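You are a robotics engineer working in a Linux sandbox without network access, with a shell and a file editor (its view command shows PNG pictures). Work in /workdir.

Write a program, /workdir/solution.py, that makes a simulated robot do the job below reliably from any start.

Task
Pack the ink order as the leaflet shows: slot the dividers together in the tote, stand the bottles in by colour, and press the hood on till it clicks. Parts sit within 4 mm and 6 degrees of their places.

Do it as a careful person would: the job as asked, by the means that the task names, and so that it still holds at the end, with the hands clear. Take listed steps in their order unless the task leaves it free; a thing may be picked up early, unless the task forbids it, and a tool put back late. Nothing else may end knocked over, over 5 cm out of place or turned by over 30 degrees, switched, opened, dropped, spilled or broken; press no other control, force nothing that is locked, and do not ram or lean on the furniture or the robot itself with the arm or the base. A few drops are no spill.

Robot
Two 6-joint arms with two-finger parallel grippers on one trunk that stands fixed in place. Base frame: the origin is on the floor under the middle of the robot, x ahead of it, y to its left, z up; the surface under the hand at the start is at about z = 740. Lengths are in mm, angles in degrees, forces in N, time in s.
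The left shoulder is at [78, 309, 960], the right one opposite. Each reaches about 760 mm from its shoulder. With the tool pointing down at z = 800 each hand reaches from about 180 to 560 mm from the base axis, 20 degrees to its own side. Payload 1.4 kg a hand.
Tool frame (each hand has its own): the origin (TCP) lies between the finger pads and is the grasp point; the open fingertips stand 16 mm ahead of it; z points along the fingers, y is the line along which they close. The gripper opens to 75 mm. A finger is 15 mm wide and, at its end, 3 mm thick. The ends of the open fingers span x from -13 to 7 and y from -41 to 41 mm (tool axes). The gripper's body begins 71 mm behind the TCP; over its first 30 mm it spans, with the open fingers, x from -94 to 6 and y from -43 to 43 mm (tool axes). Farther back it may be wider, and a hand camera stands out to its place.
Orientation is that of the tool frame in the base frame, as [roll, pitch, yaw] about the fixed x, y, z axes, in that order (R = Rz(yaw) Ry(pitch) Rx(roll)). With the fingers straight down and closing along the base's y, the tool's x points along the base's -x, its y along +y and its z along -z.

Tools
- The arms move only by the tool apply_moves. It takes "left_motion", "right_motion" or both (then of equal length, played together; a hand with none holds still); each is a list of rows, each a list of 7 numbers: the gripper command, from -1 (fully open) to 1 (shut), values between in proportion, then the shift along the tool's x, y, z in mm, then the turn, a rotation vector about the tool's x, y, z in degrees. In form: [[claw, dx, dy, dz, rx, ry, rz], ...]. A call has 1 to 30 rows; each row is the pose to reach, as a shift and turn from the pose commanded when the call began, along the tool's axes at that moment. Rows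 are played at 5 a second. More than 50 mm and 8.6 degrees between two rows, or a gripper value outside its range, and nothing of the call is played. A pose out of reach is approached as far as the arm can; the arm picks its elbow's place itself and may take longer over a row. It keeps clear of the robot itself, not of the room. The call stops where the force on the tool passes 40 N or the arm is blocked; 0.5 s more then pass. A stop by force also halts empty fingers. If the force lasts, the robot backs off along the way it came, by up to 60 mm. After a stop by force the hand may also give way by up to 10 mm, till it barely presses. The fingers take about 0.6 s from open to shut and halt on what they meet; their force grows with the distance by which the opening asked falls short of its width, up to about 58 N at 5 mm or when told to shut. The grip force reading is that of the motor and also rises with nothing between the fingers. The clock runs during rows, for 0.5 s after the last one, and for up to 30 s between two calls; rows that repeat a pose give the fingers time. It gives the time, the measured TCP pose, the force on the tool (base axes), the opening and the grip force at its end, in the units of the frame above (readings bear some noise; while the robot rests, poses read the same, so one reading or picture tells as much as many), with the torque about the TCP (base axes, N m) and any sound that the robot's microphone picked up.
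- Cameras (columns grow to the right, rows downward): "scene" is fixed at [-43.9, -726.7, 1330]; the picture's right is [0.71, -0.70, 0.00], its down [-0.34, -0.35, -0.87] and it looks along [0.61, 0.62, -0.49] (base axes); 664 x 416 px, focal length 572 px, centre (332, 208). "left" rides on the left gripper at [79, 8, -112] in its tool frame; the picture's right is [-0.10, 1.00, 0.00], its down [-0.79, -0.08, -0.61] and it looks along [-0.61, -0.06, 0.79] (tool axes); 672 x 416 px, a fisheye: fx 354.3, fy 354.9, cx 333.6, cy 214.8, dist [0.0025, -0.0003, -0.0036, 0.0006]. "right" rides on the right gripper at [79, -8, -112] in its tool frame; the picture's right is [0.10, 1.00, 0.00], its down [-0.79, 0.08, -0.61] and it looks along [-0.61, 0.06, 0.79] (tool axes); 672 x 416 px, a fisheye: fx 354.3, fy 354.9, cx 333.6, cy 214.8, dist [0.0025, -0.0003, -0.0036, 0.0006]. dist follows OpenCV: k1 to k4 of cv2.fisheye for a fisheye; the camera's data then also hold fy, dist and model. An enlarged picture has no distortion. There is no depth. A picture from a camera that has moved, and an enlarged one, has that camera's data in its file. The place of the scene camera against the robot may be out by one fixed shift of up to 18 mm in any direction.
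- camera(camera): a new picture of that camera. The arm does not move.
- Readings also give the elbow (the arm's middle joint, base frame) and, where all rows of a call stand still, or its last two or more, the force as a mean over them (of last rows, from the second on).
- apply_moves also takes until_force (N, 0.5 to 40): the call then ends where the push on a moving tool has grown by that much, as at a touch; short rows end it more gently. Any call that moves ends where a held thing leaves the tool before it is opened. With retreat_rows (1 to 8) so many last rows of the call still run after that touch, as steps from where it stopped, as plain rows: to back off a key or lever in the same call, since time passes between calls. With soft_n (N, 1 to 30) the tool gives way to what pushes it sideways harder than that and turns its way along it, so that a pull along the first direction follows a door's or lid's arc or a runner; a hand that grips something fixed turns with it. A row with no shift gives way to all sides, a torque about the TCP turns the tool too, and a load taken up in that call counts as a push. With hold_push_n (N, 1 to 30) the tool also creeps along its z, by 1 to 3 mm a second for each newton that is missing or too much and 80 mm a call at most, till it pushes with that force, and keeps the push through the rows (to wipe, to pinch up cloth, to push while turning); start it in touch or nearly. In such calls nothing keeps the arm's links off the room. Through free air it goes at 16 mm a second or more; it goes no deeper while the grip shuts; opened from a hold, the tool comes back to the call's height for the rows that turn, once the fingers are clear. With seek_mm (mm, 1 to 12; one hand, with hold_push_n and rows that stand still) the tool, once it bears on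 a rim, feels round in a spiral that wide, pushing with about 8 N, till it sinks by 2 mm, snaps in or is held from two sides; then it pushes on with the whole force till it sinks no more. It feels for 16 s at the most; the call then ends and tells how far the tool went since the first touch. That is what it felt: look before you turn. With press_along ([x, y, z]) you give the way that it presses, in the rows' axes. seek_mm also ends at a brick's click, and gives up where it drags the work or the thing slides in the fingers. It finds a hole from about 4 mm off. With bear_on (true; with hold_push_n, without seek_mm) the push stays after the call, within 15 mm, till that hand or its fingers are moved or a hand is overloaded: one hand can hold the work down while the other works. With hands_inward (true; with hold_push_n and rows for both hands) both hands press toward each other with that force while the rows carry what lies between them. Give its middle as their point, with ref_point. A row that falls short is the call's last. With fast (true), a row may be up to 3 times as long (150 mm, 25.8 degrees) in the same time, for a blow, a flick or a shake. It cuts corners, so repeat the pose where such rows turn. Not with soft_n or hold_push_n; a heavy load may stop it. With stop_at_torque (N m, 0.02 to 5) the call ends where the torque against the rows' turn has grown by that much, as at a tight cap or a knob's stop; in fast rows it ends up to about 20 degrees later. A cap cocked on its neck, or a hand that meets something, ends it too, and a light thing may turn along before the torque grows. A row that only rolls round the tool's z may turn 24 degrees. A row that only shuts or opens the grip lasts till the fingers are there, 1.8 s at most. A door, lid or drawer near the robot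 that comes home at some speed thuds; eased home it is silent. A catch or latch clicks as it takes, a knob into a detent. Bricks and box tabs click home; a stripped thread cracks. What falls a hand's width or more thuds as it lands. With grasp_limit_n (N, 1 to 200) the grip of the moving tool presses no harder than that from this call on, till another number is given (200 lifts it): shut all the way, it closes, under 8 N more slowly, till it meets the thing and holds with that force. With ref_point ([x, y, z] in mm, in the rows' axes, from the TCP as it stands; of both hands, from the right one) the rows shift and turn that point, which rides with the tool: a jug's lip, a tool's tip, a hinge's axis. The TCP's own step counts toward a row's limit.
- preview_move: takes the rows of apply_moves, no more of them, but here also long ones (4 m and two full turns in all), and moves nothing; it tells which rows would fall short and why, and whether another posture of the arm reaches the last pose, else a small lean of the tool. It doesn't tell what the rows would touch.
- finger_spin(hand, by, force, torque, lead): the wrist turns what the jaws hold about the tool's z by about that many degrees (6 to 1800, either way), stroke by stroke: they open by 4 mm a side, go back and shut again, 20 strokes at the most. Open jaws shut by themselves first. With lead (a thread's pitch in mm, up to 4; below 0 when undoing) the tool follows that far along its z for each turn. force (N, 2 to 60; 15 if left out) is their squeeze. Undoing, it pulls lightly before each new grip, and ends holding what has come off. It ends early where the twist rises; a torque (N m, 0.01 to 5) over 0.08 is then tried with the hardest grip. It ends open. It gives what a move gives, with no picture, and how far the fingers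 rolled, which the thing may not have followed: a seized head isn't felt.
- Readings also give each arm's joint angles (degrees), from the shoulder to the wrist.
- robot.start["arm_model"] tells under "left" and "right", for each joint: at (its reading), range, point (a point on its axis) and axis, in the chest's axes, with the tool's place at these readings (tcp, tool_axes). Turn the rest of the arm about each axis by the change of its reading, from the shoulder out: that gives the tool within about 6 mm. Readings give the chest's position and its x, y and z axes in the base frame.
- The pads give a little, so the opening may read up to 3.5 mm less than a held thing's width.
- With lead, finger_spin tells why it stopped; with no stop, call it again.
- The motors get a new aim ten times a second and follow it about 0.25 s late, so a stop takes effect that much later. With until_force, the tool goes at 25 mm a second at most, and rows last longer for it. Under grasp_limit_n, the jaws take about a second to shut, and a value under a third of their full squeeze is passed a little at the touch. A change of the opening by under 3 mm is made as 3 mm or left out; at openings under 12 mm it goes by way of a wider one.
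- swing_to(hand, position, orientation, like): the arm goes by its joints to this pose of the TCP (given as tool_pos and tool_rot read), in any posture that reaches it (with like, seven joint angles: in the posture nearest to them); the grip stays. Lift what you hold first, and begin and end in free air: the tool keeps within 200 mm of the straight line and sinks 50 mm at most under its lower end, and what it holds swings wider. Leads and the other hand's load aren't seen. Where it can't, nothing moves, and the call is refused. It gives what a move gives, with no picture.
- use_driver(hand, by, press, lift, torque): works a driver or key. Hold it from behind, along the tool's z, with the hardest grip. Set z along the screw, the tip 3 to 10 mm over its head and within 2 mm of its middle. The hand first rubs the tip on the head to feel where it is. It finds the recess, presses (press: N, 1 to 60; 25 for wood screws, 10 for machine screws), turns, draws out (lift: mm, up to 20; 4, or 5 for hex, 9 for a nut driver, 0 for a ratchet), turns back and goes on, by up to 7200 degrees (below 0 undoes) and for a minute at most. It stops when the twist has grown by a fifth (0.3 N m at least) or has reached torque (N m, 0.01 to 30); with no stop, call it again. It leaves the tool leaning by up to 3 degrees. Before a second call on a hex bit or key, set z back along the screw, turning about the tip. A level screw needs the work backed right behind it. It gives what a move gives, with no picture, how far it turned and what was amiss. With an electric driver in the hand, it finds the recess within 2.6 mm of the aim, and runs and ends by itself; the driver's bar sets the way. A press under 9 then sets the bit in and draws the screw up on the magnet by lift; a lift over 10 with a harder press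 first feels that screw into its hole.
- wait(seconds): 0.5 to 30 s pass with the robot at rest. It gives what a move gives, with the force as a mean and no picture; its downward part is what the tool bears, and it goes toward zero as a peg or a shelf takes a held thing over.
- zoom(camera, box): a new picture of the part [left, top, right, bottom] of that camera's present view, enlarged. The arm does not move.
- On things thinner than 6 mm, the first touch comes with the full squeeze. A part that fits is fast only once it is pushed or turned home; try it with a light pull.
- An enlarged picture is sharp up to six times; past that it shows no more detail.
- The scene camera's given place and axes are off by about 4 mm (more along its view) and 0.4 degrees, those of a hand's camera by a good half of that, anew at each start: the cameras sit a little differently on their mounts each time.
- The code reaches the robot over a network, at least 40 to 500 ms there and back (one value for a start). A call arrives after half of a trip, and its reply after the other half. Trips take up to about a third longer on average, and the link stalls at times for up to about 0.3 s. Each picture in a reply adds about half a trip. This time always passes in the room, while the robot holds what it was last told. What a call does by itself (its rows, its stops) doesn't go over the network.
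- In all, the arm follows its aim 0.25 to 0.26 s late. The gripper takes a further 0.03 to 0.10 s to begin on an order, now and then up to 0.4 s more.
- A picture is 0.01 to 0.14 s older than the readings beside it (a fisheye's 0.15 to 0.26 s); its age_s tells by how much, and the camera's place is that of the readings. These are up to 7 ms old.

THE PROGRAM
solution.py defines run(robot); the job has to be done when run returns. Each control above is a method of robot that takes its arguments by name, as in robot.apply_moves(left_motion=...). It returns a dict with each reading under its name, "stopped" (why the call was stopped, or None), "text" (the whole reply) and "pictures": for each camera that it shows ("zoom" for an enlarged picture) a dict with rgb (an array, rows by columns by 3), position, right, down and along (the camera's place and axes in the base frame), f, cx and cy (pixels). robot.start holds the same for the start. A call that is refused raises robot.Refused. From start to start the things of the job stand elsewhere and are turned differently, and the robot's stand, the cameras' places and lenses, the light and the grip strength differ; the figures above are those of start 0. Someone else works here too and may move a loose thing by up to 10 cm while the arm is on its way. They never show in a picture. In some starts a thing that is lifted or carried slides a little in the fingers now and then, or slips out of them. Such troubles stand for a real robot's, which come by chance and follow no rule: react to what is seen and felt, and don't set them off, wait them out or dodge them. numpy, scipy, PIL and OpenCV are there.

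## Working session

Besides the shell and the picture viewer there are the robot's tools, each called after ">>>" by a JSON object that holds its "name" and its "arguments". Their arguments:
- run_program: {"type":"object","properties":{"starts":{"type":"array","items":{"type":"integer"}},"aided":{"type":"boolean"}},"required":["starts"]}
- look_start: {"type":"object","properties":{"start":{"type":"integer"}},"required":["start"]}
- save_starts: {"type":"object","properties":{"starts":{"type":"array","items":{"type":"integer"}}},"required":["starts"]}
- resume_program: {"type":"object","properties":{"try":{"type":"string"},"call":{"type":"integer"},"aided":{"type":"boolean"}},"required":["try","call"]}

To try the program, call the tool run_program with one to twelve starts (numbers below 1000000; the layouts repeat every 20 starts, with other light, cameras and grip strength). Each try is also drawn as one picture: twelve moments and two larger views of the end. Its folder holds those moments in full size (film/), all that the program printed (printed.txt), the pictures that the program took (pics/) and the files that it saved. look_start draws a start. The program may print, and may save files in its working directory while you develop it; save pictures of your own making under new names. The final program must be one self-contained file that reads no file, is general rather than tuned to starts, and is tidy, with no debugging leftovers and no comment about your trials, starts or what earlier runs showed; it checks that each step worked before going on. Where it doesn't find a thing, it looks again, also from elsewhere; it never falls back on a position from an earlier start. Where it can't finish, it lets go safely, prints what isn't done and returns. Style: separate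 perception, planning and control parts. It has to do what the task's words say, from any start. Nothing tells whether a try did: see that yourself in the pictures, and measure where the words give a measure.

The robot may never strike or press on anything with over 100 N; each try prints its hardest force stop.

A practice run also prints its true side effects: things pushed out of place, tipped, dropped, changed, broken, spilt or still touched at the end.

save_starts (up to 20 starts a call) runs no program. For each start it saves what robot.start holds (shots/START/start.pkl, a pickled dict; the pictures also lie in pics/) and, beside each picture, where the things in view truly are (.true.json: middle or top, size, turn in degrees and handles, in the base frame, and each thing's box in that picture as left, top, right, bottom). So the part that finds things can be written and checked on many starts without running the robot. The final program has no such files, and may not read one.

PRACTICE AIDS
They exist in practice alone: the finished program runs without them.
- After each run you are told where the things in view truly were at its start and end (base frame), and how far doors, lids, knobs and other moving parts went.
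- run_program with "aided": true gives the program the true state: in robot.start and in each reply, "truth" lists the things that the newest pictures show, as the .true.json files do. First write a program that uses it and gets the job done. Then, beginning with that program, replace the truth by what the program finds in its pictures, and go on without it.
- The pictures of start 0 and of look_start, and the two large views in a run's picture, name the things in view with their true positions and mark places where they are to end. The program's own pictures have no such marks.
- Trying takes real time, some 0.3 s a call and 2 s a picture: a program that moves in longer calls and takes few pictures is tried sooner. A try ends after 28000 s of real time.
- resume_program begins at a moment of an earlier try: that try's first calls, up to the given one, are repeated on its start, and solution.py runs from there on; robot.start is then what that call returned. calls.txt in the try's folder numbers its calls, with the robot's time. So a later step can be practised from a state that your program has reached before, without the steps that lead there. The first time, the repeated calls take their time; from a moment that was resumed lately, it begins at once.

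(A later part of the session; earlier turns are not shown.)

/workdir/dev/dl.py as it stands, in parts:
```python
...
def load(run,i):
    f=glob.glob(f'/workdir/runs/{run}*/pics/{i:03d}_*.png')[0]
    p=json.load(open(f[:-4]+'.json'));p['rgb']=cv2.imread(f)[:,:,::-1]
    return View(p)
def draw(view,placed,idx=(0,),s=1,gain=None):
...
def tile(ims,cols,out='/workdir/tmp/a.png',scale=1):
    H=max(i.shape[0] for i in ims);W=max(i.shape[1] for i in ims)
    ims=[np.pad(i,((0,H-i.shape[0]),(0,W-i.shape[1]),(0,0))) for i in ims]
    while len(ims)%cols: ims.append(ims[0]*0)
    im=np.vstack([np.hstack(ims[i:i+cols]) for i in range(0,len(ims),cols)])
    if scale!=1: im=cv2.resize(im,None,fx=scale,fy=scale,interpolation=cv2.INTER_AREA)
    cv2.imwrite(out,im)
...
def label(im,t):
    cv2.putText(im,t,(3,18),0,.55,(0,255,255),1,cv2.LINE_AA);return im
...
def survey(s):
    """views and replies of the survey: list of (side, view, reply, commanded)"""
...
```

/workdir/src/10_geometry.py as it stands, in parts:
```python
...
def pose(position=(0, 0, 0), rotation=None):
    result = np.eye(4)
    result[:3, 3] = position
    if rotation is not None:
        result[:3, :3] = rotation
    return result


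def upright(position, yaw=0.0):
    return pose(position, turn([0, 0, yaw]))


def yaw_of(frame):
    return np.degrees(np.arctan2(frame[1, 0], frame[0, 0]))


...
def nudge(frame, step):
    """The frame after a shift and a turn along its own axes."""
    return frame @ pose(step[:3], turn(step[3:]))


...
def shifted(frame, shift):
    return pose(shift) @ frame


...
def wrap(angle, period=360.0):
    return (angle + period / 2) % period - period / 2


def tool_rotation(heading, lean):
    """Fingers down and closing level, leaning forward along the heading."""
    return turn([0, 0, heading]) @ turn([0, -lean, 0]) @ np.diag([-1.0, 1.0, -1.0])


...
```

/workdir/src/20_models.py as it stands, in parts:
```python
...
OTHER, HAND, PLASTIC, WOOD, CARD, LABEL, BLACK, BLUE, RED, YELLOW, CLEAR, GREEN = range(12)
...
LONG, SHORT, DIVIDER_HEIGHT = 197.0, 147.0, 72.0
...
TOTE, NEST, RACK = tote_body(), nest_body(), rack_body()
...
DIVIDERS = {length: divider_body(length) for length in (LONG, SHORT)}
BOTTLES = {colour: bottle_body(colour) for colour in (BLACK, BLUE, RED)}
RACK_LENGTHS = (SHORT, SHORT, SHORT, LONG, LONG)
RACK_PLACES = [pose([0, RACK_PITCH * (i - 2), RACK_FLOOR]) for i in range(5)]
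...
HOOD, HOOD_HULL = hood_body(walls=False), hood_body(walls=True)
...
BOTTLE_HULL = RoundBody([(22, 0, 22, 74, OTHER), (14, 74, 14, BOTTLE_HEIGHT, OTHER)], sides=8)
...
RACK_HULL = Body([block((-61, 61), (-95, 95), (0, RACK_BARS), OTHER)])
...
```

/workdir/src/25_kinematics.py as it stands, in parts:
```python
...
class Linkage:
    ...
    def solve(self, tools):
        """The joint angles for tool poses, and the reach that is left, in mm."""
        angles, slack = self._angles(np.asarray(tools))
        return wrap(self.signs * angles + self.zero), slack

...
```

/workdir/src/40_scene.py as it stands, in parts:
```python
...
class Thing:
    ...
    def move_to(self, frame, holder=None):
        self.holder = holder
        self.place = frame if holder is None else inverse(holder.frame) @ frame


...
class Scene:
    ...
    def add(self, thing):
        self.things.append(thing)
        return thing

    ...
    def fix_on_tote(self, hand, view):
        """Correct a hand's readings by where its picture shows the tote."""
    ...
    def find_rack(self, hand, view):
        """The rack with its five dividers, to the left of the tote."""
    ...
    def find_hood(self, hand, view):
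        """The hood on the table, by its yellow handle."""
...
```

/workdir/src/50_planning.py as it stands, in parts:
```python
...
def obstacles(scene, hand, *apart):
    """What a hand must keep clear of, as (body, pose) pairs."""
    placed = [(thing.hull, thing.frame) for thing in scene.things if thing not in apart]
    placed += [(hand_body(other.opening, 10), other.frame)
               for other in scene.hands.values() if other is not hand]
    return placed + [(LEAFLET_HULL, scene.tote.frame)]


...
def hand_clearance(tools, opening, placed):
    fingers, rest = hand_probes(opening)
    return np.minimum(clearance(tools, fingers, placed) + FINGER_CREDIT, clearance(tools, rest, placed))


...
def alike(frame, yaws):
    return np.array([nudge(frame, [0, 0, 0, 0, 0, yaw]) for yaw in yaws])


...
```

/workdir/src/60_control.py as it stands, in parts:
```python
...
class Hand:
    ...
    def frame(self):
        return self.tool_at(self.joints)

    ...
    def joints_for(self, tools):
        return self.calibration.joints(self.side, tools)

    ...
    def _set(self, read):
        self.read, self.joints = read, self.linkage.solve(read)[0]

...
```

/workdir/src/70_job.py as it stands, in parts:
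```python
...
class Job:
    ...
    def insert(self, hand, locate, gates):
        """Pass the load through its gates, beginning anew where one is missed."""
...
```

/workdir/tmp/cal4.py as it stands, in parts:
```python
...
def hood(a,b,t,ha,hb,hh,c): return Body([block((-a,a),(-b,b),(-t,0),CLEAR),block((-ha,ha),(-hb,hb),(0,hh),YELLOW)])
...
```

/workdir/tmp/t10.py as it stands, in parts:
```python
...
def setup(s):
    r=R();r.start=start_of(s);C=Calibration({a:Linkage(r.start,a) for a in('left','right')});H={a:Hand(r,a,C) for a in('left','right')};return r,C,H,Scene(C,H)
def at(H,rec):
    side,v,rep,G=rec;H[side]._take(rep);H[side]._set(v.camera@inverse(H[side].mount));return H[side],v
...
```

```bash
cd /workdir; for s in 1 2 7; do echo "--- $s"; grep -E "plan|feel|enter F|seated|done: .* divider in tote frame \[-?[0-9.]+ -?[0-9.]+ [0-9]\.|set_divider .* call" runs/015_start$s/log.txt | cut -c1-100; done
```

```text
--- 1
 plan long divider left g-70 lean38 cost46 0.3s
== set_divider long divider call 23 t 39
  enter False
  seated True [-0.3 0.3 0.3 -0.2 -0.0 0.0]
== set_divider done: long divider in tote frame [25.5 0.4 7.7 -0.0 0.0 -89.9] base [565.4 -6.2 747.7
 plan long divider left g-25 lean23 cost4 0.0s
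== set_divider long divider call 80 t 104
  seated True [-1.0 -0.4 0.2 -0.1 -0.0 0.1]
== set_divider done: long divider in tote frame [-25.1 1.1 7.8 0.3 -0.2 -89.9] base [515.0 -6.5 747.
 plan short divider left g-3 lean23 cost19 0.1s
== set_divider short divider call 126 t 162
  feel True [-0.8 0.4 -12.6 -0.2 -2.3 -0.2]
  seated True [0.4 0.9 -0.1 -0.4 -0.1 0.1]
== set_divider done: short divider in tote frame [0.4 51.0 7.3 -0.4 -0.1 -0.2] base [538.3 45.4 747.
 plan short divider left g-3 lean30 cost30 0.1s
== set_divider short divider call 153 t 196
  feel True [-0.5 -1.5 -10.5 -0.2 -2.8 0.3]
  seated True [1.0 0.6 -0.0 -0.2 -0.2 -0.4]
== set_divider done: short divider in tote frame [0.9 0.7 7.4 -0.2 -0.1 -0.4] base [539.7 -4.5 747.4
 plan short divider left g-50 lean33 cost42 0.1s
== set_divider short divider call 178 t 231
  feel True [-0.2 -1.1 -10.2 0.4 -2.8 0.3]
  seated True [1.0 0.8 -0.2 -0.1 -0.1 -0.3]
== set_divider done: short divider in tote frame [1.1 -49.5 7.9 0.2 -0.2 -0.5] base [540.8 -54.6 747
--- 2
 plan long divider left g-25 lean35 cost14 0.1s
== set_divider long divider call 25 t 49
  seated False [1.2 0.4 21.2 2.3 -1.6 -0.1]
  seated False [1.2 0.4 17.4 2.0 -1.3 -0.0]
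  seated False [1.2 0.3 5.7 1.4 -0.7 -0.0]
== set_divider done: long divider in tote frame [24.9 -1.2 8.0 0.1 -0.3 -90.1] base [553.2 -10.0 748
 plan long divider left g-25 lean25 cost5 0.0s
== set_divider long divider call 72 t 124
  seated True [-0.3 0.5 0.5 0.1 -0.1 0.1]
== set_divider done: long divider in tote frame [-24.1 0.5 7.8 0.2 -0.2 -89.9] base [504.0 -8.3 747.
 plan short divider left g-3 lean23 cost20 0.1s
== set_divider short divider call 114 t 191
  feel True [-0.3 -0.5 -12.2 -0.4 -2.7 -0.5]
  seated True [0.7 -0.3 0.1 -1.2 0.2 0.4]
== set_divider done: short divider in tote frame [0.6 49.6 7.3 -1.1 -0.1 0.4] base [531.6 36.7 747.3
 plan short divider left g-50 lean33 cost38 0.1s
== set_divider short divider call 143 t 240
  feel True [0.2 2.5 -12.4 -0.6 -2.4 0.5]
  seated True [1.0 0.4 0.6 0.2 -0.5 -0.3]
== set_divider done: short divider in tote frame [0.8 0.4 7.5 -0.1 -0.1 -0.3] base [532.1 -12.4 747.
 plan short divider left g-50 lean33 cost36 0.1s
== set_divider short divider call 168 t 283
  feel True [0.1 1.1 -12.0 -0.6 -2.4 0.4]
  seated True [0.9 -0.6 0.7 -0.3 -0.4 -0.2]
== set_divider done: short divider in tote frame [0.9 -50.1 7.6 -0.2 -0.1 -0.3] base [532.2 -63.0 74
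--- 7
 plan long divider left g-70 lean45 cost142 0.3s
== set_divider long divider call 25 t 41
  seated True [1.0 -0.2 0.6 -0.4 -0.2 0.2]
== set_divider done: long divider in tote frame [24.8 -1.0 7.8 -0.2 0.1 -89.9] base [560.6 -17.4 747
 plan long divider left g-25 lean30 cost8 0.1s
== set_divider long divider call 52 t 76
  seated True [1.0 0.7 0.5 -0.1 -0.2 0.0]
== set_divider done: long divider in tote frame [-24.2 -0.8 7.6 -0.0 -0.0 -90.0] base [511.8 -16.8 7
 plan short divider left g-3 lean23 cost23 0.1s
== set_divider short divider call 80 t 115
  feel True [-0.8 -1.3 -12.7 -0.8 -2.3 0.0]
  seated True [1.0 1.1 -0.4 -0.4 -0.1 -0.2]
== set_divider done: short divider in tote frame [1.2 51.4 6.9 -0.6 -0.2 -0.4] base [538.0 33.5 746.
 plan short divider left g-50 lean33 cost36 0.1s
== set_divider short divider call 107 t 148
  feel True [-0.6 0.0 -10.4 -0.1 -2.7 0.2]
  seated True [0.5 0.8 0.5 0.3 -0.2 -0.2]
== set_divider done: short divider in tote frame [0.7 1.2 7.4 0.1 -0.1 -0.2] base [537.3 -16.9 747.4
 plan short divider left g-50 lean33 cost35 0.1s
== set_divider short divider call 134 t 181
  feel True [-0.7 -1.2 -8.5 -0.0 -2.8 0.2]
  seated True [0.2 -0.4 0.6 0.0 -0.1 0.1]
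== set_divider done: short divider in tote frame [0.5 -49.7 7.6 -0.1 -0.0 0.0] base [536.1 -67.9 747
```

```bash
cd /workdir; awk '/== set_divider long/{c++} c==2' runs/015_start1/log.txt | grep -E "gate|enter|step" | head -48 | cut -c1-110; echo; awk '/== set_divider long/{c++} c==1' runs/015_start2/log.txt | grep -E "gate|enter|step" | head -44 | cut -c1-110
```

```text
  gate[-98 0 0] land[-3.1 -3.7 19.7 -1.7 1.4 -0.4]
   step want[-0.00 1.64 -0.00 -1.17 -0.13 0.57] got[-0.10 1.05 0.88 -1.60 -0.21 0.63]
  gate[-98 0 0] land[-0.8 -2.1 7.2 -1.2 0.9 -0.1]
   step want[-0.00 -0.00 -0.00 -0.45 -0.00 -0.00] got[-0.07 0.13 -0.26 -0.35 -0.09 -0.12]
  gate[-98 0 0] land[0.5 0.0 6.6 -0.9 0.6 -0.2]
   step want[0.00 1.63 0.00 0.00 0.00 0.00] got[0.00 1.31 0.75 -0.53 0.20 -0.02]
  gate[-98 0 0] land[0.2 1.3 -6.5 -0.5 0.7 -0.3]
  enter True
  gate[98 0 0] land[2.3 -2.5 3.7 -1.5 1.2 -0.3]
   step want[-0.69 -0.00 -0.00 -0.23 -0.88 -0.65] got[-0.81 0.34 -0.03 -0.31 -0.83 -0.27]
  gate[98 0 0] land[0.8 0.6 2.6 -1.7 0.4 0.2]
   step want[0.00 0.96 0.00 0.00 0.00 0.00] got[0.09 0.70 -0.27 0.13 -0.08 0.02]
  gate[98 0 0] land[1.3 0.6 -1.8 -1.8 0.4 0.2]
   step want[0.00 -0.78 0.00 0.00 0.00 0.00] got[0.06 -0.07 -0.20 0.20 0.04 -0.01]
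  gate[98 0 0] land[1.3 0.5 -1.7 -1.8 0.4 0.2]
   step want[0.00 -0.77 0.00 0.00 0.00 0.00] got[-0.00 -0.21 -0.27 0.34 -0.03 0.06]
  gate[98 0 0] land[0.8 0.2 1.5 -2.0 0.5 0.3]
   step want[0.00 -0.45 0.00 0.00 0.00 0.00] got[0.00 0.06 -0.18 0.12 0.00 0.00]
  gate[98 0 0] land[0.9 0.2 1.7 -2.0 0.5 0.2]
   step want[0.00 -0.43 0.00 0.00 0.00 0.00] got[-0.01 0.04 -0.10 0.06 -0.00 -0.01]
  gate[98 0 0] land[0.9 0.3 1.9 -2.0 0.5 0.3]
   step want[0.00 -0.41 0.00 0.00 0.00 0.00] got[-0.01 -0.11 0.19 -0.07 -0.00 -0.01]
  gate[98 0 0] land[0.7 0.1 2.0 -2.1 0.5 0.3]
   step want[0.00 -0.40 0.00 0.00 0.00 0.00] got[0.01 0.12 -0.32 0.19 0.00 0.01]
  gate[98 0 0] land[0.8 0.0 2.2 -2.1 0.5 0.3]
   step want[0.00 1.13 0.00 0.00 0.00 0.00] got[-0.01 0.78 0.04 -0.27 -0.08 0.02]
  gate[98 0 0] land[1.6 1.1 -3.8 -2.0 0.4 0.2]
  enter True
   step want[-0.00 2.23 -0.00 -1.40 -0.00 -0.00] got[-0.04 2.16 0.42 -1.72 -0.13 0.02]
   step want[-0.00 1.56 5.56 -7.88 -0.22 -0.00] got[0.09 1.66 5.63 -7.64 -0.16 0.07]
   step want[-0.00 -0.00 -0.00 -0.87 -0.00 -0.00] got[-0.04 0.12 -0.23 -0.43 -0.05 0.01]
  gate[0 0 0] land[-6.1 -5.4 17.6 2.1 1.5 -0.2]
   step want[-1.50 1.25 -0.00 -0.67 -1.75 -0.66] got[-1.83 1.21 0.41 -1.03 -1.78 -0.70]
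  gate[0 0 0] land[0.8 -0.3 8.5 1.1 1.6 -0.0]
   step want[0.00 1.69 0.00 0.00 0.00 0.00] got[-0.01 1.06 0.82 -0.72 -0.04 -0.07]
  gate[0 0 0] land[0.6 -0.5 -7.8 0.7 1.5 0.3]
  enter True
   step want[-0.00 2.75 -0.00 -2.18 -0.00 -0.16] got[0.12 2.81 0.08 -2.25 0.09 -0.31]
   step want[-0.00 4.79 -0.00 -2.73 -0.00 0.41] got[0.11 4.66 0.09 -2.81 -0.01 0.46]
   step want[-0.00 -0.00 -0.00 -0.00 -0.00 0.31] got[-0.01 -0.00 0.00 0.01 -0.04 0.24]
   step want[-0.00 -0.00 -0.00 -0.25 -0.00 -0.00] got[-0.05 0.13 -0.17 -0.02 0.01 0.04]
  gate[0 0 0] land[-3.5 3.2 17.9 1.5 1.5 0.0]
   step want[-0.00 1.40 -0.00 -1.04 -0.00 0.28] got[-0.03 1.53 -0.09 -0.51 -0.00 0.27]
  gate[0 0 0] land[-1.5 1.2 4.6 1.1 1.2 0.2]
   step want[0.00 1.21 0.00 0.00 0.00 0.00] got[-0.05 0.82 0.22 -0.18 -0.04 -0.01]
  gate[0 0 0] land[-1.1 1.2 -4.0 0.8 1.0 0.1]
  enter True
   step want[-0.43 3.28 -0.00 -2.27 0.48 -0.00] got[-0.46 3.32 0.28 -2.63 0.27 0.01]

  gate[-98 0 0] land[-5.9 -10.6 14.8 2.1 1.3 0.1]
   step want[-0.36 1.11 -0.00 -2.32 -1.23 -0.00] got[-0.75 1.74 -0.68 -2.05 -0.99 -0.05]
  gate[-98 0 0] land[-3.0 1.7 3.7 4.1 -0.3 0.1]
   step want[-0.00 -0.00 -0.00 -0.00 -0.77 0.35] got[0.02 -0.11 0.02 0.31 -0.76 0.22]
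  gate[-98 0 0] land[-0.9 -1.3 3.9 3.3 -0.9 -0.0]
   step want[-0.00 -0.00 -0.00 -0.00 -0.00 -0.26] got[-0.00 -0.09 0.41 -0.35 -0.02 -0.44]
  gate[-98 0 0] land[-0.7 -0.0 3.1 3.6 -0.9 -0.2]
   step want[-0.00 -0.32 -0.00 -0.00 -0.00 0.22] got[0.01 -0.14 -0.11 0.02 0.01 0.46]
  gate[-98 0 0] land[-0.5 -0.8 4.4 3.4 -1.0 0.0]
   step want[0.00 1.26 0.00 0.00 0.00 0.00] got[0.11 1.59 -0.90 0.27 -0.05 0.10]
  gate[-98 0 0] land[0.2 0.7 -5.3 3.6 -1.0 0.0]
  enter True
  gate[98 0 0] land[1.7 -3.4 11.2 2.0 -0.4 0.1]
   step want[-0.00 -0.00 -0.00 -0.00 0.91 0.41] got[0.11 0.14 -0.72 0.36 0.82 0.64]
  gate[98 0 0] land[-0.5 0.4 10.8 2.2 0.2 0.9]
   step want[0.00 1.72 0.00 0.00 0.00 0.00] got[0.07 1.29 -0.32 -0.14 -0.03 -0.13]
  gate[98 0 0] land[0.8 1.5 0.4 2.5 0.1 0.5]
   step want[0.00 -0.54 0.00 0.00 0.00 0.00] got[-0.06 0.26 -2.36 1.58 0.00 0.04]
  gate[98 0 0] land[0.5 1.7 8.4 2.2 0.2 0.7]
   step want[0.00 1.68 0.00 0.00 0.00 0.00] got[0.04 0.44 1.17 -0.83 -0.00 -0.04]
  gate[98 0 0] land[1.0 1.9 -1.0 2.4 0.2 0.5]
   step want[0.00 -0.68 0.00 0.00 0.00 0.00] got[-0.01 -0.72 0.69 -0.35 -0.06 -0.09]
  gate[98 0 0] land[1.0 1.2 1.8 2.4 0.1 0.5]
   step want[0.00 -0.41 0.00 0.00 0.00 0.00] got[0.03 0.05 -0.22 0.21 0.10 -0.00]
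  gate[98 0 0] land[0.9 1.1 2.1 2.4 0.2 0.5]
   step want[0.00 1.27 0.00 0.00 0.00 0.00] got[0.02 1.07 -0.31 -0.20 -0.02 -0.08]
  gate[98 0 0] land[1.6 2.7 -5.4 2.7 0.1 0.3]
  enter True
   step want[1.44 2.58 -0.00 -1.88 1.58 -0.42] got[1.86 2.48 -0.03 -1.98 1.25 -0.49]
   step want[-0.00 2.76 4.29 -7.40 0.64 -0.00] got[-0.18 2.83 4.25 -7.30 0.32 -0.03]
   step want[-0.00 -0.00 -0.00 -0.84 0.17 -0.00] got[0.03 0.01 -0.17 -0.28 0.42 -0.01]
```

```bash
cd /workdir; cat tmp/t10.py; ls tmp/*.py dev; sed -n 1,60p dev/dl.py; python - <<'E'
import json
j=json.load(open('shots/19/pics/000_scene.true.json')) if __import__('os').path.exists('shots/19/pics/000_scene.true.json') else None
import glob;print(glob.glob('shots/19/**',recursive=True))
print(str(j)[:700])
E
```

```text
import sys;sys.path.insert(0,'dev');sys.path.insert(0,'tmp')
from dl import *
class R: pass
def setup(s):
    r=R();r.start=start_of(s);C=Calibration({a:Linkage(r.start,a) for a in('left','right')});H={a:Hand(r,a,C) for a in('left','right')};return r,C,H,Scene(C,H)
def at(H,rec):
    side,v,rep,G=rec;H[side]._take(rep);H[side]._set(v.camera@inverse(H[side].mount));return H[side],v
def desc(t): return None if t is None else f'g{t.grip[0,3]:.0f} l{angle_between(t.grip[:3,2],-UP):.0f} c{t.cost:.0f}'
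if __name__=='__main__':
  for s in range(int(sys.argv[1]),20,2):
    r,C,H,sc=setup(s);S=survey(s);t=time.time();home=H['right'].read
    ok=[sc.fix_on_tote(*at(H,S[2])),sc.fix_on_tote(*at(H,S[7]))];H['right']._set(home)
    ok+=[sc.fix_on_tote(*at(H,S[5])),sc.fix_on_tote(*at(H,S[2])),sc.find_rack(*at(H,S[1])),sc.find_hood(*at(H,S[0]))]
    out=[]
    for i,goal in ((3,upright([25,0,7.6],-90)),(4,upright([-25,0,7.6],-90)),(0,upright([0,-50,7.6])),(1,upright([0,0,7.6])),(2,upright([0,50,7.6]))):
        d=sc.dividers[i];G=sc.tote.frame@goal
        out.append(desc(plan_transfer(sc,H['left'],d,alike(d.frame,(0,180)),alike(G,(0,180)),divider_grips(RACK_LENGTHS[i]),16,(30,65 if i>2 else 82))));d.move_to(G,sc.tote)
    out.append(desc(plan_transfer(sc,H['left'],sc.hood,alike(sc.hood.frame,(0,180)),alike(sc.tote.frame@upright([0,0,49],-90),(0,180)),hood_grips(),30,(30,68))))
    print(s,np.array(ok,int),C.state[24:].round(),sc.rack.frame[:3,3].round(),sc.hood.frame[:3,3].round(),'|',*out,'%.1fs'%(time.time()-t),sep=' ',flush=True)
tmp/ba.py
tmp/cal.py
tmp/cal2.py
tmp/cal3.py
tmp/cal4.py
tmp/fr.py
tmp/fr2.py
tmp/g.py
tmp/k.py
tmp/k2.py
tmp/mont.py
tmp/t1.py
tmp/t10.py
tmp/t11.py
tmp/t12.py
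tmp/t13.py
tmp/t2.py
tmp/t3.py
tmp/t4.py
tmp/t5.py
tmp/t6.py
tmp/t7.py
tmp/t8.py
tmp/t9.py
tmp/tr.py

dev:
crop.py
dl.py
ex1.py
ex2.py
ex3.py
ex4.py
ex5.py
exlib.py
kin.py
ov.py
show.py
sub.py
trace.py
import glob,json,pickle,sys,time
for _f in sorted(glob.glob('/workdir/src/[0-9]*.py')):
    exec(compile(open(_f).read(),_f,'exec'),globals())
np.set_printoptions(precision=2,suppress=True,linewidth=170)
def load(run,i):
    f=glob.glob(f'/workdir/runs/{run}*/pics/{i:03d}_*.png')[0]
    p=json.load(open(f[:-4]+'.json'));p['rgb']=cv2.imread(f)[:,:,::-1]
    return View(p)
def draw(view,placed,idx=(0,),s=1,gain=None):
    im=view.rgb[:,:,::-1]
    im=np.clip(255*(im/np.percentile(im,98))**0.8,0,255).astype(np.uint8)
    im=cv2.resize(im,None,fx=s,fy=s,interpolation=cv2.INTER_CUBIC)
    for i in idx:
        e=EdgeSet(view,placed,i,1.5,3.0); sup=e.support(placed[i][1])
        for p,q in zip(e.pixels,sup):
            cv2.circle(im,tuple(int(round(x)) for x in ((p+.5)*s-.5)*8),int(8*(1 if s==1 else 1.3)),(0,255,0) if q>.25 else (0,0,255),-1,cv2.LINE_AA,3)
    return im
def tile(ims,cols,out='/workdir/tmp/a.png',scale=1):
    H=max(i.shape[0] for i in ims);W=max(i.shape[1] for i in ims)
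    ims=[np.pad(i,((0,H-i.shape[0]),(0,W-i.shape[1]),(0,0))) for i in ims]
    while len(ims)%cols: ims.append(ims[0]*0)
    im=np.vstack([np.hstack(ims[i:i+cols]) for i in range(0,len(ims),cols)])
    if scale!=1: im=cv2.resize(im,None,fx=scale,fy=scale,interpolation=cv2.INTER_AREA)
    cv2.imwrite(out,im)
def mount(side):
    s=1 if side=='left' else -1
    return pose([79,8*s,-112],nearest_rotation([[-.1*s,1,0],[-.79,-.08*s,-.61],[-.61,-.06*s,.79]]))
def label(im,t):
    cv2.putText(im,t,(3,18),0,.55,(0,255,255),1,cv2.LINE_AA);return im
def calibrate(make,P,fixed,groups,iters=6,verbose=True):
    """groups: list of [views, frame, others]; refines P and frames"""
    keys=[k for k in P if k not in fixed]
    for it in range(iters):
        B=make(**P);Bs=[make(**{**P,k:P[k]+.001}) for k in keys]
        n=len(keys)+6*len(groups);H=np.eye(n)*1e-2;g=np.zeros(n)
        for gi,(vs,T,oth) in enumerate(groups):
            eye=inverse(T)[:3,3];O=B.outline(eye,2.0001)[0]
            if isinstance(B,RoundBody):
                from scipy.spatial import cKDTree
                dO=[]
                for b in Bs:
                    o=b.outline(eye,2.0001)[0];d=o[cKDTree(o).query(O)[1]]-O;d[np.linalg.norm(d,axis=1)>.01]=0;dO.append(d*1000)
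            else:
                corners=lambda b:np.vstack([s.corners for s in b.solids]);C=corners(B);E=[];o=0
                for s in B.solids:
                    for e in s.edges: E.append([o+np.argmin(np.abs(s.corners-p).sum(1)) for p in e])
                    o+=len(s.corners)
                E=np.array(E);A=C[E[:,0]];D=C[E[:,1]]-A;dC=[(corners(b)-C)*1000 for b in Bs]
            for v in vs:
                e=EdgeSet(v,[(B,T),*oth],0,3.5 if it<iters/2 else 1.2,2.0001)
                if len(e.points)<10: continue
                gaps,w=e.pull(T,1.5 if it<iters/3 else .6 if it<iters*2/3 else .25);now=e.moved(T);p0=e.points.copy()
                if isinstance(B,RoundBody):
                    j=cKDTree(O).query(p0)[1];dP=[d[j] for d in dO]
                else:
                    lam=np.clip(((p0[:,None]-A)*D).sum(2)/(D*D).sum(1),0,1);d=np.linalg.norm(A+lam[...,None]*D-p0[:,None],axis=2);j=d.argmin(1);l=lam[np.arange(len(j)),j][:,None]
                    dP=[(1-l)*d[E[j,0]]+l*d[E[j,1]] for d in dC]
                J=np.zeros((n,len(gaps)))
                for ki in range(len(keys)):
                    e.points=p0+.01*dP[ki];J[ki]=(e.moved(T)-now)/.01
['shots/19/', 'shots/19/start.pkl', 'shots/19/pics', 'shots/19/pics/000_scene.png', 'shots/19/pics/000_left.json', 'shots/19/pics/000_left.png', 'shots/19/pics/000_scene.json', 'shots/19/pics/000_scene.true.json', 'shots/19/pics/000_right.true.json', 'shots/19/pics/000_right.png', 'shots/19/pics/000_left.true.json', 'shots/19/pics/000_right.json']
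{'time_s': 0.0, 'things': [{'name': 'short divider', 'centre': [531.0, 111.0, 782.0], 'size': [147.0, 3.0, 72.0], 'yaw': 6.0, 'tilt': 0, 'foot_top_z': [746.0, 818.0], 'box': [273, 147, 313, 195]}, {'name': 'short divider', 'centre': [527.0, 149.0, 782.0], 'size': [147.0, 3.0, 72.0], 'yaw': 6.0, 'tilt': 0, 'foot_top_z': [746.0, 818.0], 'box': [262, 138, 303, 186]}, {'name': 'short divider', 'centre': [523.0, 187.0, 782.0], 'size': [147.0, 3.0, 72.0], 'yaw': 6.0, 'tilt': 0, 'foot_top_z': [746.0, 818.0], 'box': [252, 130, 293, 178]}, {'name': 'long divider', 'centre': [519.0, 225.0, 782.0], 'size': [197.0, 3.0, 72.0], 'yaw': 6.0, 'tilt': 0, 'foot_top_z': [746.0, 818.0], 'box': [235, 116, 290, 1
```

```bash
cd /workdir; export OMP_NUM_THREADS=1; sed -n 60,200p dev/dl.py | grep -n "def " ; cat > tmp/lay.py <<'E'
import sys;sys.path.insert(0,'dev');sys.path.insert(0,'tmp')
from t10 import *
out={}
for s in range(int(sys.argv[1]),20,2):
    r,C,H,sc=setup(s);S=survey(s);home=H['right'].read
    ok=[sc.fix_on_tote(*at(H,S[2])),sc.fix_on_tote(*at(H,S[7]))];H['right']._set(home)
    ok+=[sc.fix_on_tote(*at(H,S[5])),sc.fix_on_tote(*at(H,S[2])),sc.find_rack(*at(H,S[1])),sc.find_hood(*at(H,S[0]))]
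    T={}
    for f in glob.glob(f'shots/{s}/pics/*.true.json'):
        for t in json.load(open(f))['things']: T[(t['name'],*np.round(t['centre']))]=t
    D=sorted([t for t in T.values() if 'divider' in t['name']],key=lambda t:t['centre'][1])
    rack=upright([*D[2]['centre'][:2],740],wrap(D[2]['yaw'],180))
    tote=upright([rack[0,3]*0+C.state[24],C.state[25],740],0); d=rack[:3,3]-sc.rack.frame[:3,3]
    B=[(t['name'].split()[0],t['centre'][:2]) for t in T.values() if 'bottle' in t['name']]
    out[s]=dict(tote=C.state[24:26]+d[:2],rack=rack,hood=shifted(sc.hood.frame,d*[1,1,0]),bottles=B)
    print(s,np.array(ok,int),out[s]['tote'].round(),rack[:2,3],round(yaw_of(rack)),out[s]['hood'][:2,3].round(),round(yaw_of(sc.hood.frame)),len(B),flush=True)
pickle.dump(out,open(f'tmp/lay{sys.argv[1]}.pkl','wb'))
E
python tmp/lay.py 0 > tmp/l0.txt & python tmp/lay.py 1 > tmp/l1.txt; wait; cat tmp/l0.txt tmp/l1.txt | sort -n; python -c "
import sys;sys.path.insert(0,'dev');sys.path.insert(0,'tmp')
from t10 import *
r,C,H,sc=setup(0);L=H['left'].linkage;print(L.lengths,L.points,L.wrist)"
```

```text
10:def multi(view,body,T,spread,oth=(),n=12,reach=10,seed=0):
14:def survey(s):
24:def start_of(s): return pickle.load(open(f'/workdir/shots/{s}/start.pkl','rb'))
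25:def bgr(v): return np.ascontiguousarray(v.rgb[:,:,::-1]).astype(np.uint8)
26:def rp(r,side): return pose(r[side+'_tool_pos'],Rotation.from_euler('xyz',r[side+'_tool_rot'],degrees=True).as_matrix())
27:def plot(series,w=900,h=170,marks=True):
0 [1 1 1 1 1 1] [533. -11.] [562. 223.] 1 [481. 452.] -18 11
1 [1 1 1 1 1 1] [535. -15.] [517. 232.] 7 [615. 468.] 14 11
2 [1 1 1 1 1 1] [534. -11.] [527. 237.] -2 [417. 462.] -8 11
3 [1 1 1 1 1 1] [534. -63.] [518. 196.] 3 [508. 407.] -4 11
4 [1 1 1 1 1 1] [535. -66.] [527. 180.] -2 [590. 404.] -8 11
5 [1 1 1 1 1 1] [534. -11.] [548. 231.] -7 [578. 462.] 7 11
6 [1 1 1 1 1 1] [536. -62.] [537. 194.] 2 [553. 403.] -8 11
7 [1 1 1 1 1 1] [531. -11.] [535. 240.] -11 [506. 465.] -3 11
8 [1 1 1 1 1 1] [536. -15.] [517. 245.] -5 [569. 467.] -9 11
9 [1 1 1 1 1 1] [534.  -6.] [528. 230.] 1 [513. 424.] 1 11
10 [1 1 1 1 1 1] [534. -15.] [509. 237.] 9 [640. 451.] -2 11
11 [1 1 1 1 1 1] [540. -62.] [539. 190.] 4 [533. 403.] -7 11
12 [1 1 1 1 1 1] [537. -65.] [528. 188.] 6 [491. 409.] 1 11
13 [1 1 1 1 1 1] [ 535. -112.] [549. 146.] -2 [516. 383.] -5 11
14 [1 1 1 1 1 1] [533.  35.] [463. 290.] 4 [542. 522.] 1 11
15 [1 1 1 1 1 1] [532. -12.] [519. 228.] 1 [484. 465.] -3 11
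16 [1 1 1 1 1 1] [534. -13.] [540. 236.] -6 [623. 474.] 0 11
17 [1 1 1 1 1 1] [534. -16.] [529. 231.] 1 [586. 451.] 13 11
18 [1 1 1 1 1 1] [535. -11.] [539. 235.] 7 [604. 445.] 0 11
19 [1 1 1 1 1 1] [585. -62.] [523. 187.] 6 [552. 423.] 4 11
[264.02 252.21  73.99] [[  59.9  299.9  919. ]
 [  77.6  309.2  959.9]
 [ 100.   321.1 1222.7]
 [ 321.8  438.6 1247.4]
 [ 357.2  457.3 1173.7]
 [ 322.3  439.3 1138.1]] [ -43.94   -0.04 -166.28]
```

```bash
cd /workdir; export OMP_NUM_THREADS=1; cat > tmp/lw.py <<'E'
import sys;sys.path.insert(0,'dev');sys.path.insert(0,'tmp')
from t10 import *
LAY={**pickle.load(open('tmp/lay0.pkl','rb')),**pickle.load(open('tmp/lay1.pkl','rb'))}
COL=dict(black=BLACK,blue=BLUE,red=RED)
def world(s,bottles=True):
    r,C,H,sc=setup(s);l=LAY[s];t=np.array(l['tote'])
    C.state[24:26]=[585.5 if s==19 else 534.5,round((t[1]+10)/50)*50-10 if s!=14 else 36]
    sc.rack=sc.add(Thing('rack',RACK,RACK_HULL,l['rack']))
    for n,p in zip(RACK_LENGTHS,RACK_PLACES): sc.dividers.append(sc.add(Thing('div',DIVIDERS[n],DIVIDERS[n],p,sc.rack)))
    sc.hood=sc.add(Thing('hood',HOOD,HOOD_HULL,l['hood']))
    for c,xy in l['bottles']+l.get('extra',[]) if bottles else []: sc.add(Thing(c,BOTTLES[COL[c]],BOTTLE_HULL,pose([*xy,740]),colour=COL[c]))
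    for k,h in H.items(): h._set(pose([300,400 if k=='left' else -400,1050],tool_rotation(0,0)))
    return C,H,sc
E
cat > tmp/f1.py <<'E'
from lw import *
def best(hand,sc,d,goal,L,rolls,depths,src=True):
    placed=obstacles(sc,hand,d);res=[]
    spots=(-85,-70,-25,-12,0,12,25,70) if L==LONG else (-60,-50,-3)
    G=np.array([pose([x,0,62],tool_rotation(0,l)) for x in spots for l in np.arange(5,76,2.5)]);N=[(x,l) for x in spots for l in np.arange(5,76,2.5)]
    ok=np.ones(len(G),bool)
    if src:
        ok[:]=False
        for f in alike(d.frame,(0,180)):
            T=f@G;room=np.minimum(hand.joints_for(T)[1],hand.joints_for(pose([0,0,30])@T)[1]+6);ok|=(room>=4)&(hand_clearance(T,18,placed)>=8)
    for roll in rolls:
        b=(-99,)
        for f in alike(goal,(0,180)):
          for sg in (-1,1):
            Ts=[shifted(nudge(f,[0,0,0,sg*roll,0,0]),[0,0,h])@G for h in depths]
            room=np.min([hand.joints_for(T)[1] for T in Ts],0);gap=hand_clearance(Ts[0],18,placed)
            slack=np.min([hand.linkage.solve(T)[1] for T in Ts],0)
            m=np.where(ok&(gap>=10),np.where(room>0,room,np.minimum(room,slack-8)),-99);i=m.argmax()
            b=max(b,(m[i],*N[i],gap[i]))
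        res.append('%3.0f g%3.0f l%2.0f'%b[:3] if len(b)>1 else '     -      ')
    return ' |'.join(res)
for s in (0,7,14,3,4,6,11,12,13,19):
    C,H,sc=world(s);d=sc.dividers[3];G=sc.tote.frame@upright([25,0,7.6],-90)
    print(s,'L seat',best(H['left'],sc,d,G,LONG,[0],[0,58]),' L entry',best(H['left'],sc,d,G,LONG,[0,4,8,12],[42,58]),' R seat',best(H['right'],sc,d,G,LONG,[0],[0,58],False),' R entry',best(H['right'],sc,d,G,LONG,[0,4,8],[42,58],False))
E
cd tmp; sed -i "s#'tmp/lay#'/workdir/tmp/lay#g; s#sys.path.insert(0,'dev');sys.path.insert(0,'tmp')#sys.path.insert(0,'/workdir/dev');sys.path.insert(0,'/workdir/tmp')#" lw.py; cd ..; python tmp/f1.py
```

```text
0 L seat   8 g-70 l42  L entry  24 g-25 l60 | 34 g-70 l58 | 42 g-70 l58 | 48 g-70 l55  R seat  36 g-25 l70  R entry  38 g-12 l72 | 42 g  0 l72 | 47 g-12 l70
7 L seat   3 g-85 l38  L entry  23 g-85 l55 | 33 g-85 l55 | 41 g-85 l55 | 49 g-85 l55  R seat  35 g  0 l70  R entry  38 g-12 l72 | 42 g  0 l72 | 47 g  0 l70
14 L seat  28 g  0 l62  L entry  31 g  0 l65 | 38 g  0 l65 | 45 g  0 l65 | 51 g  0 l65  R seat -19 g-85 l30  R entry  17 g 25 l62 | 28 g-70 l52 | 37 g-70 l52
3 L seat  17 g  0 l62  L entry  21 g  0 l65 | 30 g-85 l55 | 38 g-85 l55 | 46 g-85 l55  R seat  21 g-85 l58  R entry  35 g 12 l70 | 42 g 12 l70 | 44 g 25 l62
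4 L seat  -8 g-70 l42  L entry  21 g-70 l58 | 31 g-70 l58 | 39 g-70 l58 | 44 g-70 l55  R seat  15 g 25 l50  R entry  28 g 25 l62 | 37 g 12 l62 | 44 g 12 l62
6 L seat   9 g 12 l60  L entry  25 g-85 l60 | 32 g-85 l58 | 40 g-85 l58 | 46 g-85 l55  R seat  14 g 25 l50  R entry  29 g 12 l62 | 37 g 12 l62 | 44 g 12 l62
11 L seat   9 g 12 l60  L entry  23 g-85 l58 | 32 g-85 l58 | 40 g-85 l58 | 46 g-85 l55  R seat  18 g-70 l48  R entry  29 g 12 l62 | 42 g 12 l70 | 44 g 12 l62
12 L seat   9 g 12 l60  L entry  22 g-85 l58 | 32 g-85 l58 | 40 g-85 l58 | 46 g-85 l55  R seat  14 g 25 l50  R entry  28 g 25 l62 | 36 g 25 l62 | 44 g 25 l62
13 L seat -19 g-85 l42  L entry  19 g-85 l60 | 29 g-85 l60 | 34 g-85 l58 | 42 g-85 l58  R seat  19 g 25 l50  R entry  28 g 70 l62 | 37 g 25 l62 | 44 g 25 l62
19 L seat -40 g 12 l60  L entry -21 g-85 l60 |-16 g-85 l58 | 11 g-85 l58 | 21 g-85 l55  R seat -27 g-85 l58  R entry -19 g 25 l62 |  2 g 25 l62 | 17 g 12 l62
```

```bash
cd /workdir; export OMP_NUM_THREADS=1; python - <<'E'
import re
s=open('tmp/f1.py').read()
s=s[:s.index('for s in (0,7')]+'''
for s in (0,14,3,4,13,19):
    C,H,sc=world(s)
    for i,x in ((3,25),(4,-25)): sc.dividers[i].move_to(sc.tote.frame@upright([x,0,7.6],-90),sc.tote)
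    for i,y in ((0,-50),(1,0),(2,50)):
        d=sc.dividers[i];G=sc.tote.frame@upright([0,y,7.6])
        print(s,y,'L seat',best(H['left'],sc,d,G,SHORT,[0],[0,80]),' L entry',best(H['left'],sc,d,G,SHORT,[0,2],[35,80]),' R seat',best(H['right'],sc,d,G,SHORT,[0],[0,80]),' R entry',best(H['right'],sc,d,G,SHORT,[0],[35,80]));d.move_to(G,sc.tote)
    C,H,sc=world(s);sc.dividers[3].move_to(sc.tote.frame@upright([25,0,7.6],-90),sc.tote);d=sc.dividers[4];G=sc.tote.frame@upright([-25,0,7.6],-90)
    print(s,'near long',best(H['left'],sc,d,G,LONG,[0],[0,58]),best(H['left'],sc,d,G,LONG,[0],[42,58]))
'''
open('tmp/f2.py','w').write(s)
E
python tmp/f2.py
```

```text
0 -50 L seat  68 g-60 l70  L entry  68 g-60 l70 | 70 g-60 l70  R seat  90 g-60 l65  R entry  93 g-60 l68
0 0 L seat  80 g-60 l70  L entry  80 g-60 l70 | 82 g-60 l70  R seat  85 g-60 l70  R entry  85 g-60 l70
0 50 L seat  87 g-60 l68  L entry  90 g-60 l70 | 90 g-60 l68  R seat -99 g-60 l 5  R entry -99 g-60 l 5
0 near long  38 g-70 l42  48 g-70 l58
14 -50 L seat  79 g-60 l70  L entry  79 g-60 l70 | 81 g-60 l70  R seat  85 g-60 l70  R entry  85 g-60 l70
14 0 L seat  88 g-60 l68  L entry  88 g-50 l70 | 89 g-60 l68  R seat  74 g-60 l70  R entry  74 g-60 l70
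14 50 L seat  91 g-50 l62  L entry  91 g-50 l62 | 92 g-50 l62  R seat -99 g-60 l 5  R entry -99 g-60 l 5
14 near long  49 g 12 l60  52 g 12 l65
3 -50 L seat -19 g-60 l32  L entry  33 g-60 l52 | 36 g-60 l52  R seat  64 g-60 l32  R entry  87 g-60 l52
3 0 L seat  68 g-60 l70  L entry  68 g-60 l70 | 70 g-60 l70  R seat  91 g-60 l65  R entry  93 g-60 l68
3 50 L seat  80 g-60 l70  L entry  80 g-60 l70 | 82 g-60 l70  R seat  85 g-60 l70  R entry  85 g-60 l70
3 near long  37 g 12 l60  50 g  0 l70
4 -50 L seat  53 g-60 l70  L entry  53 g-60 l70 | 55 g-60 l70  R seat  90 g-60 l55  R entry  91 g-50 l60
4 0 L seat  68 g-60 l70  L entry  68 g-60 l70 | 70 g-60 l70  R seat  91 g-60 l65  R entry  92 g-60 l68
4 50 L seat  80 g-60 l70  L entry  80 g-60 l70 | 82 g-60 l70  R seat  85 g-60 l70  R entry  85 g-60 l70
4 near long  31 g-70 l42  48 g 12 l70
13 -50 L seat   9 g -3 l65  L entry   9 g -3 l65 | 14 g -3 l65  R seat  88 g -3 l62  R entry  92 g -3 l65
13 0 L seat  53 g-60 l70  L entry  53 g-60 l70 | 55 g-60 l70  R seat  90 g-50 l58  R entry  91 g-50 l60
13 50 L seat  68 g-60 l70  L entry  68 g-60 l70 | 70 g-60 l70  R seat  91 g-60 l65  R entry  92 g-60 l68
13 near long  33 g  0 l62  42 g-85 l58
19 -50 L seat  42 g-60 l70  L entry  42 g-60 l70 | 45 g-60 l70  R seat  87 g-60 l65  R entry  90 g-60 l68
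19 0 L seat  58 g-60 l70  L entry  58 g-60 l70 | 59 g-60 l70  R seat  82 g-60 l68  R entry  84 g-60 l70
19 50 L seat  70 g-60 l70  L entry  70 g-60 l70 | 72 g-60 l70  R seat  74 g-60 l70  R entry  74 g-60 l70
19 near long   8 g 12 l60  25 g 12 l70
```

```bash
cd /workdir; export OMP_NUM_THREADS=1; cat > tmp/b0.py <<'E'
from lw import *
ims=[]
for s in (0,13,19):
    S=survey(s)
    for i in (6,):
        ims.append(label(draw(S[i][1],[],()),f'{s}.{i}'))
S=survey(0);ims.append(draw(S[9][1],[],()))
tile(ims,2,scale=.8)
for s in range(20):
    t=LAY[s]['tote'];B=np.array([b[1] for b in LAY[s]['bottles']]);print(s,B.min(0),B.max(0),end=';')
E
python tmp/b0.py
```

```text
0 [ 353. -437.] [ 631. -134.];1 [ 328. -438.] [ 666. -131.];2 [ 335. -414.] [ 691. -121.];3 [ 326. -489.] [ 669. -145.];4 [ 352. -488.] [ 715. -162.];5 [ 356. -452.] [ 607. -137.];6 [ 323. -501.] [ 590. -159.];7 [ 328. -456.] [ 673. -119.];8 [ 351. -450.] [ 635. -120.];9 [ 352. -457.] [ 646. -117.];10 [ 344. -454.] [ 681. -162.];11 [ 325. -504.] [ 625. -119.];12 [ 318. -494.] [ 673. -132.];13 [ 324. -544.] [ 664. -192.];14 [ 346. -381.] [ 706. -136.];15 [ 361. -445.] [ 695. -182.];16 [ 360. -452.] [ 590. -132.];17 [ 338. -442.] [ 693. -167.];18 [ 363. -451.] [ 662. -174.];19 [ 366. -481.] [ 715. -166.];
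```

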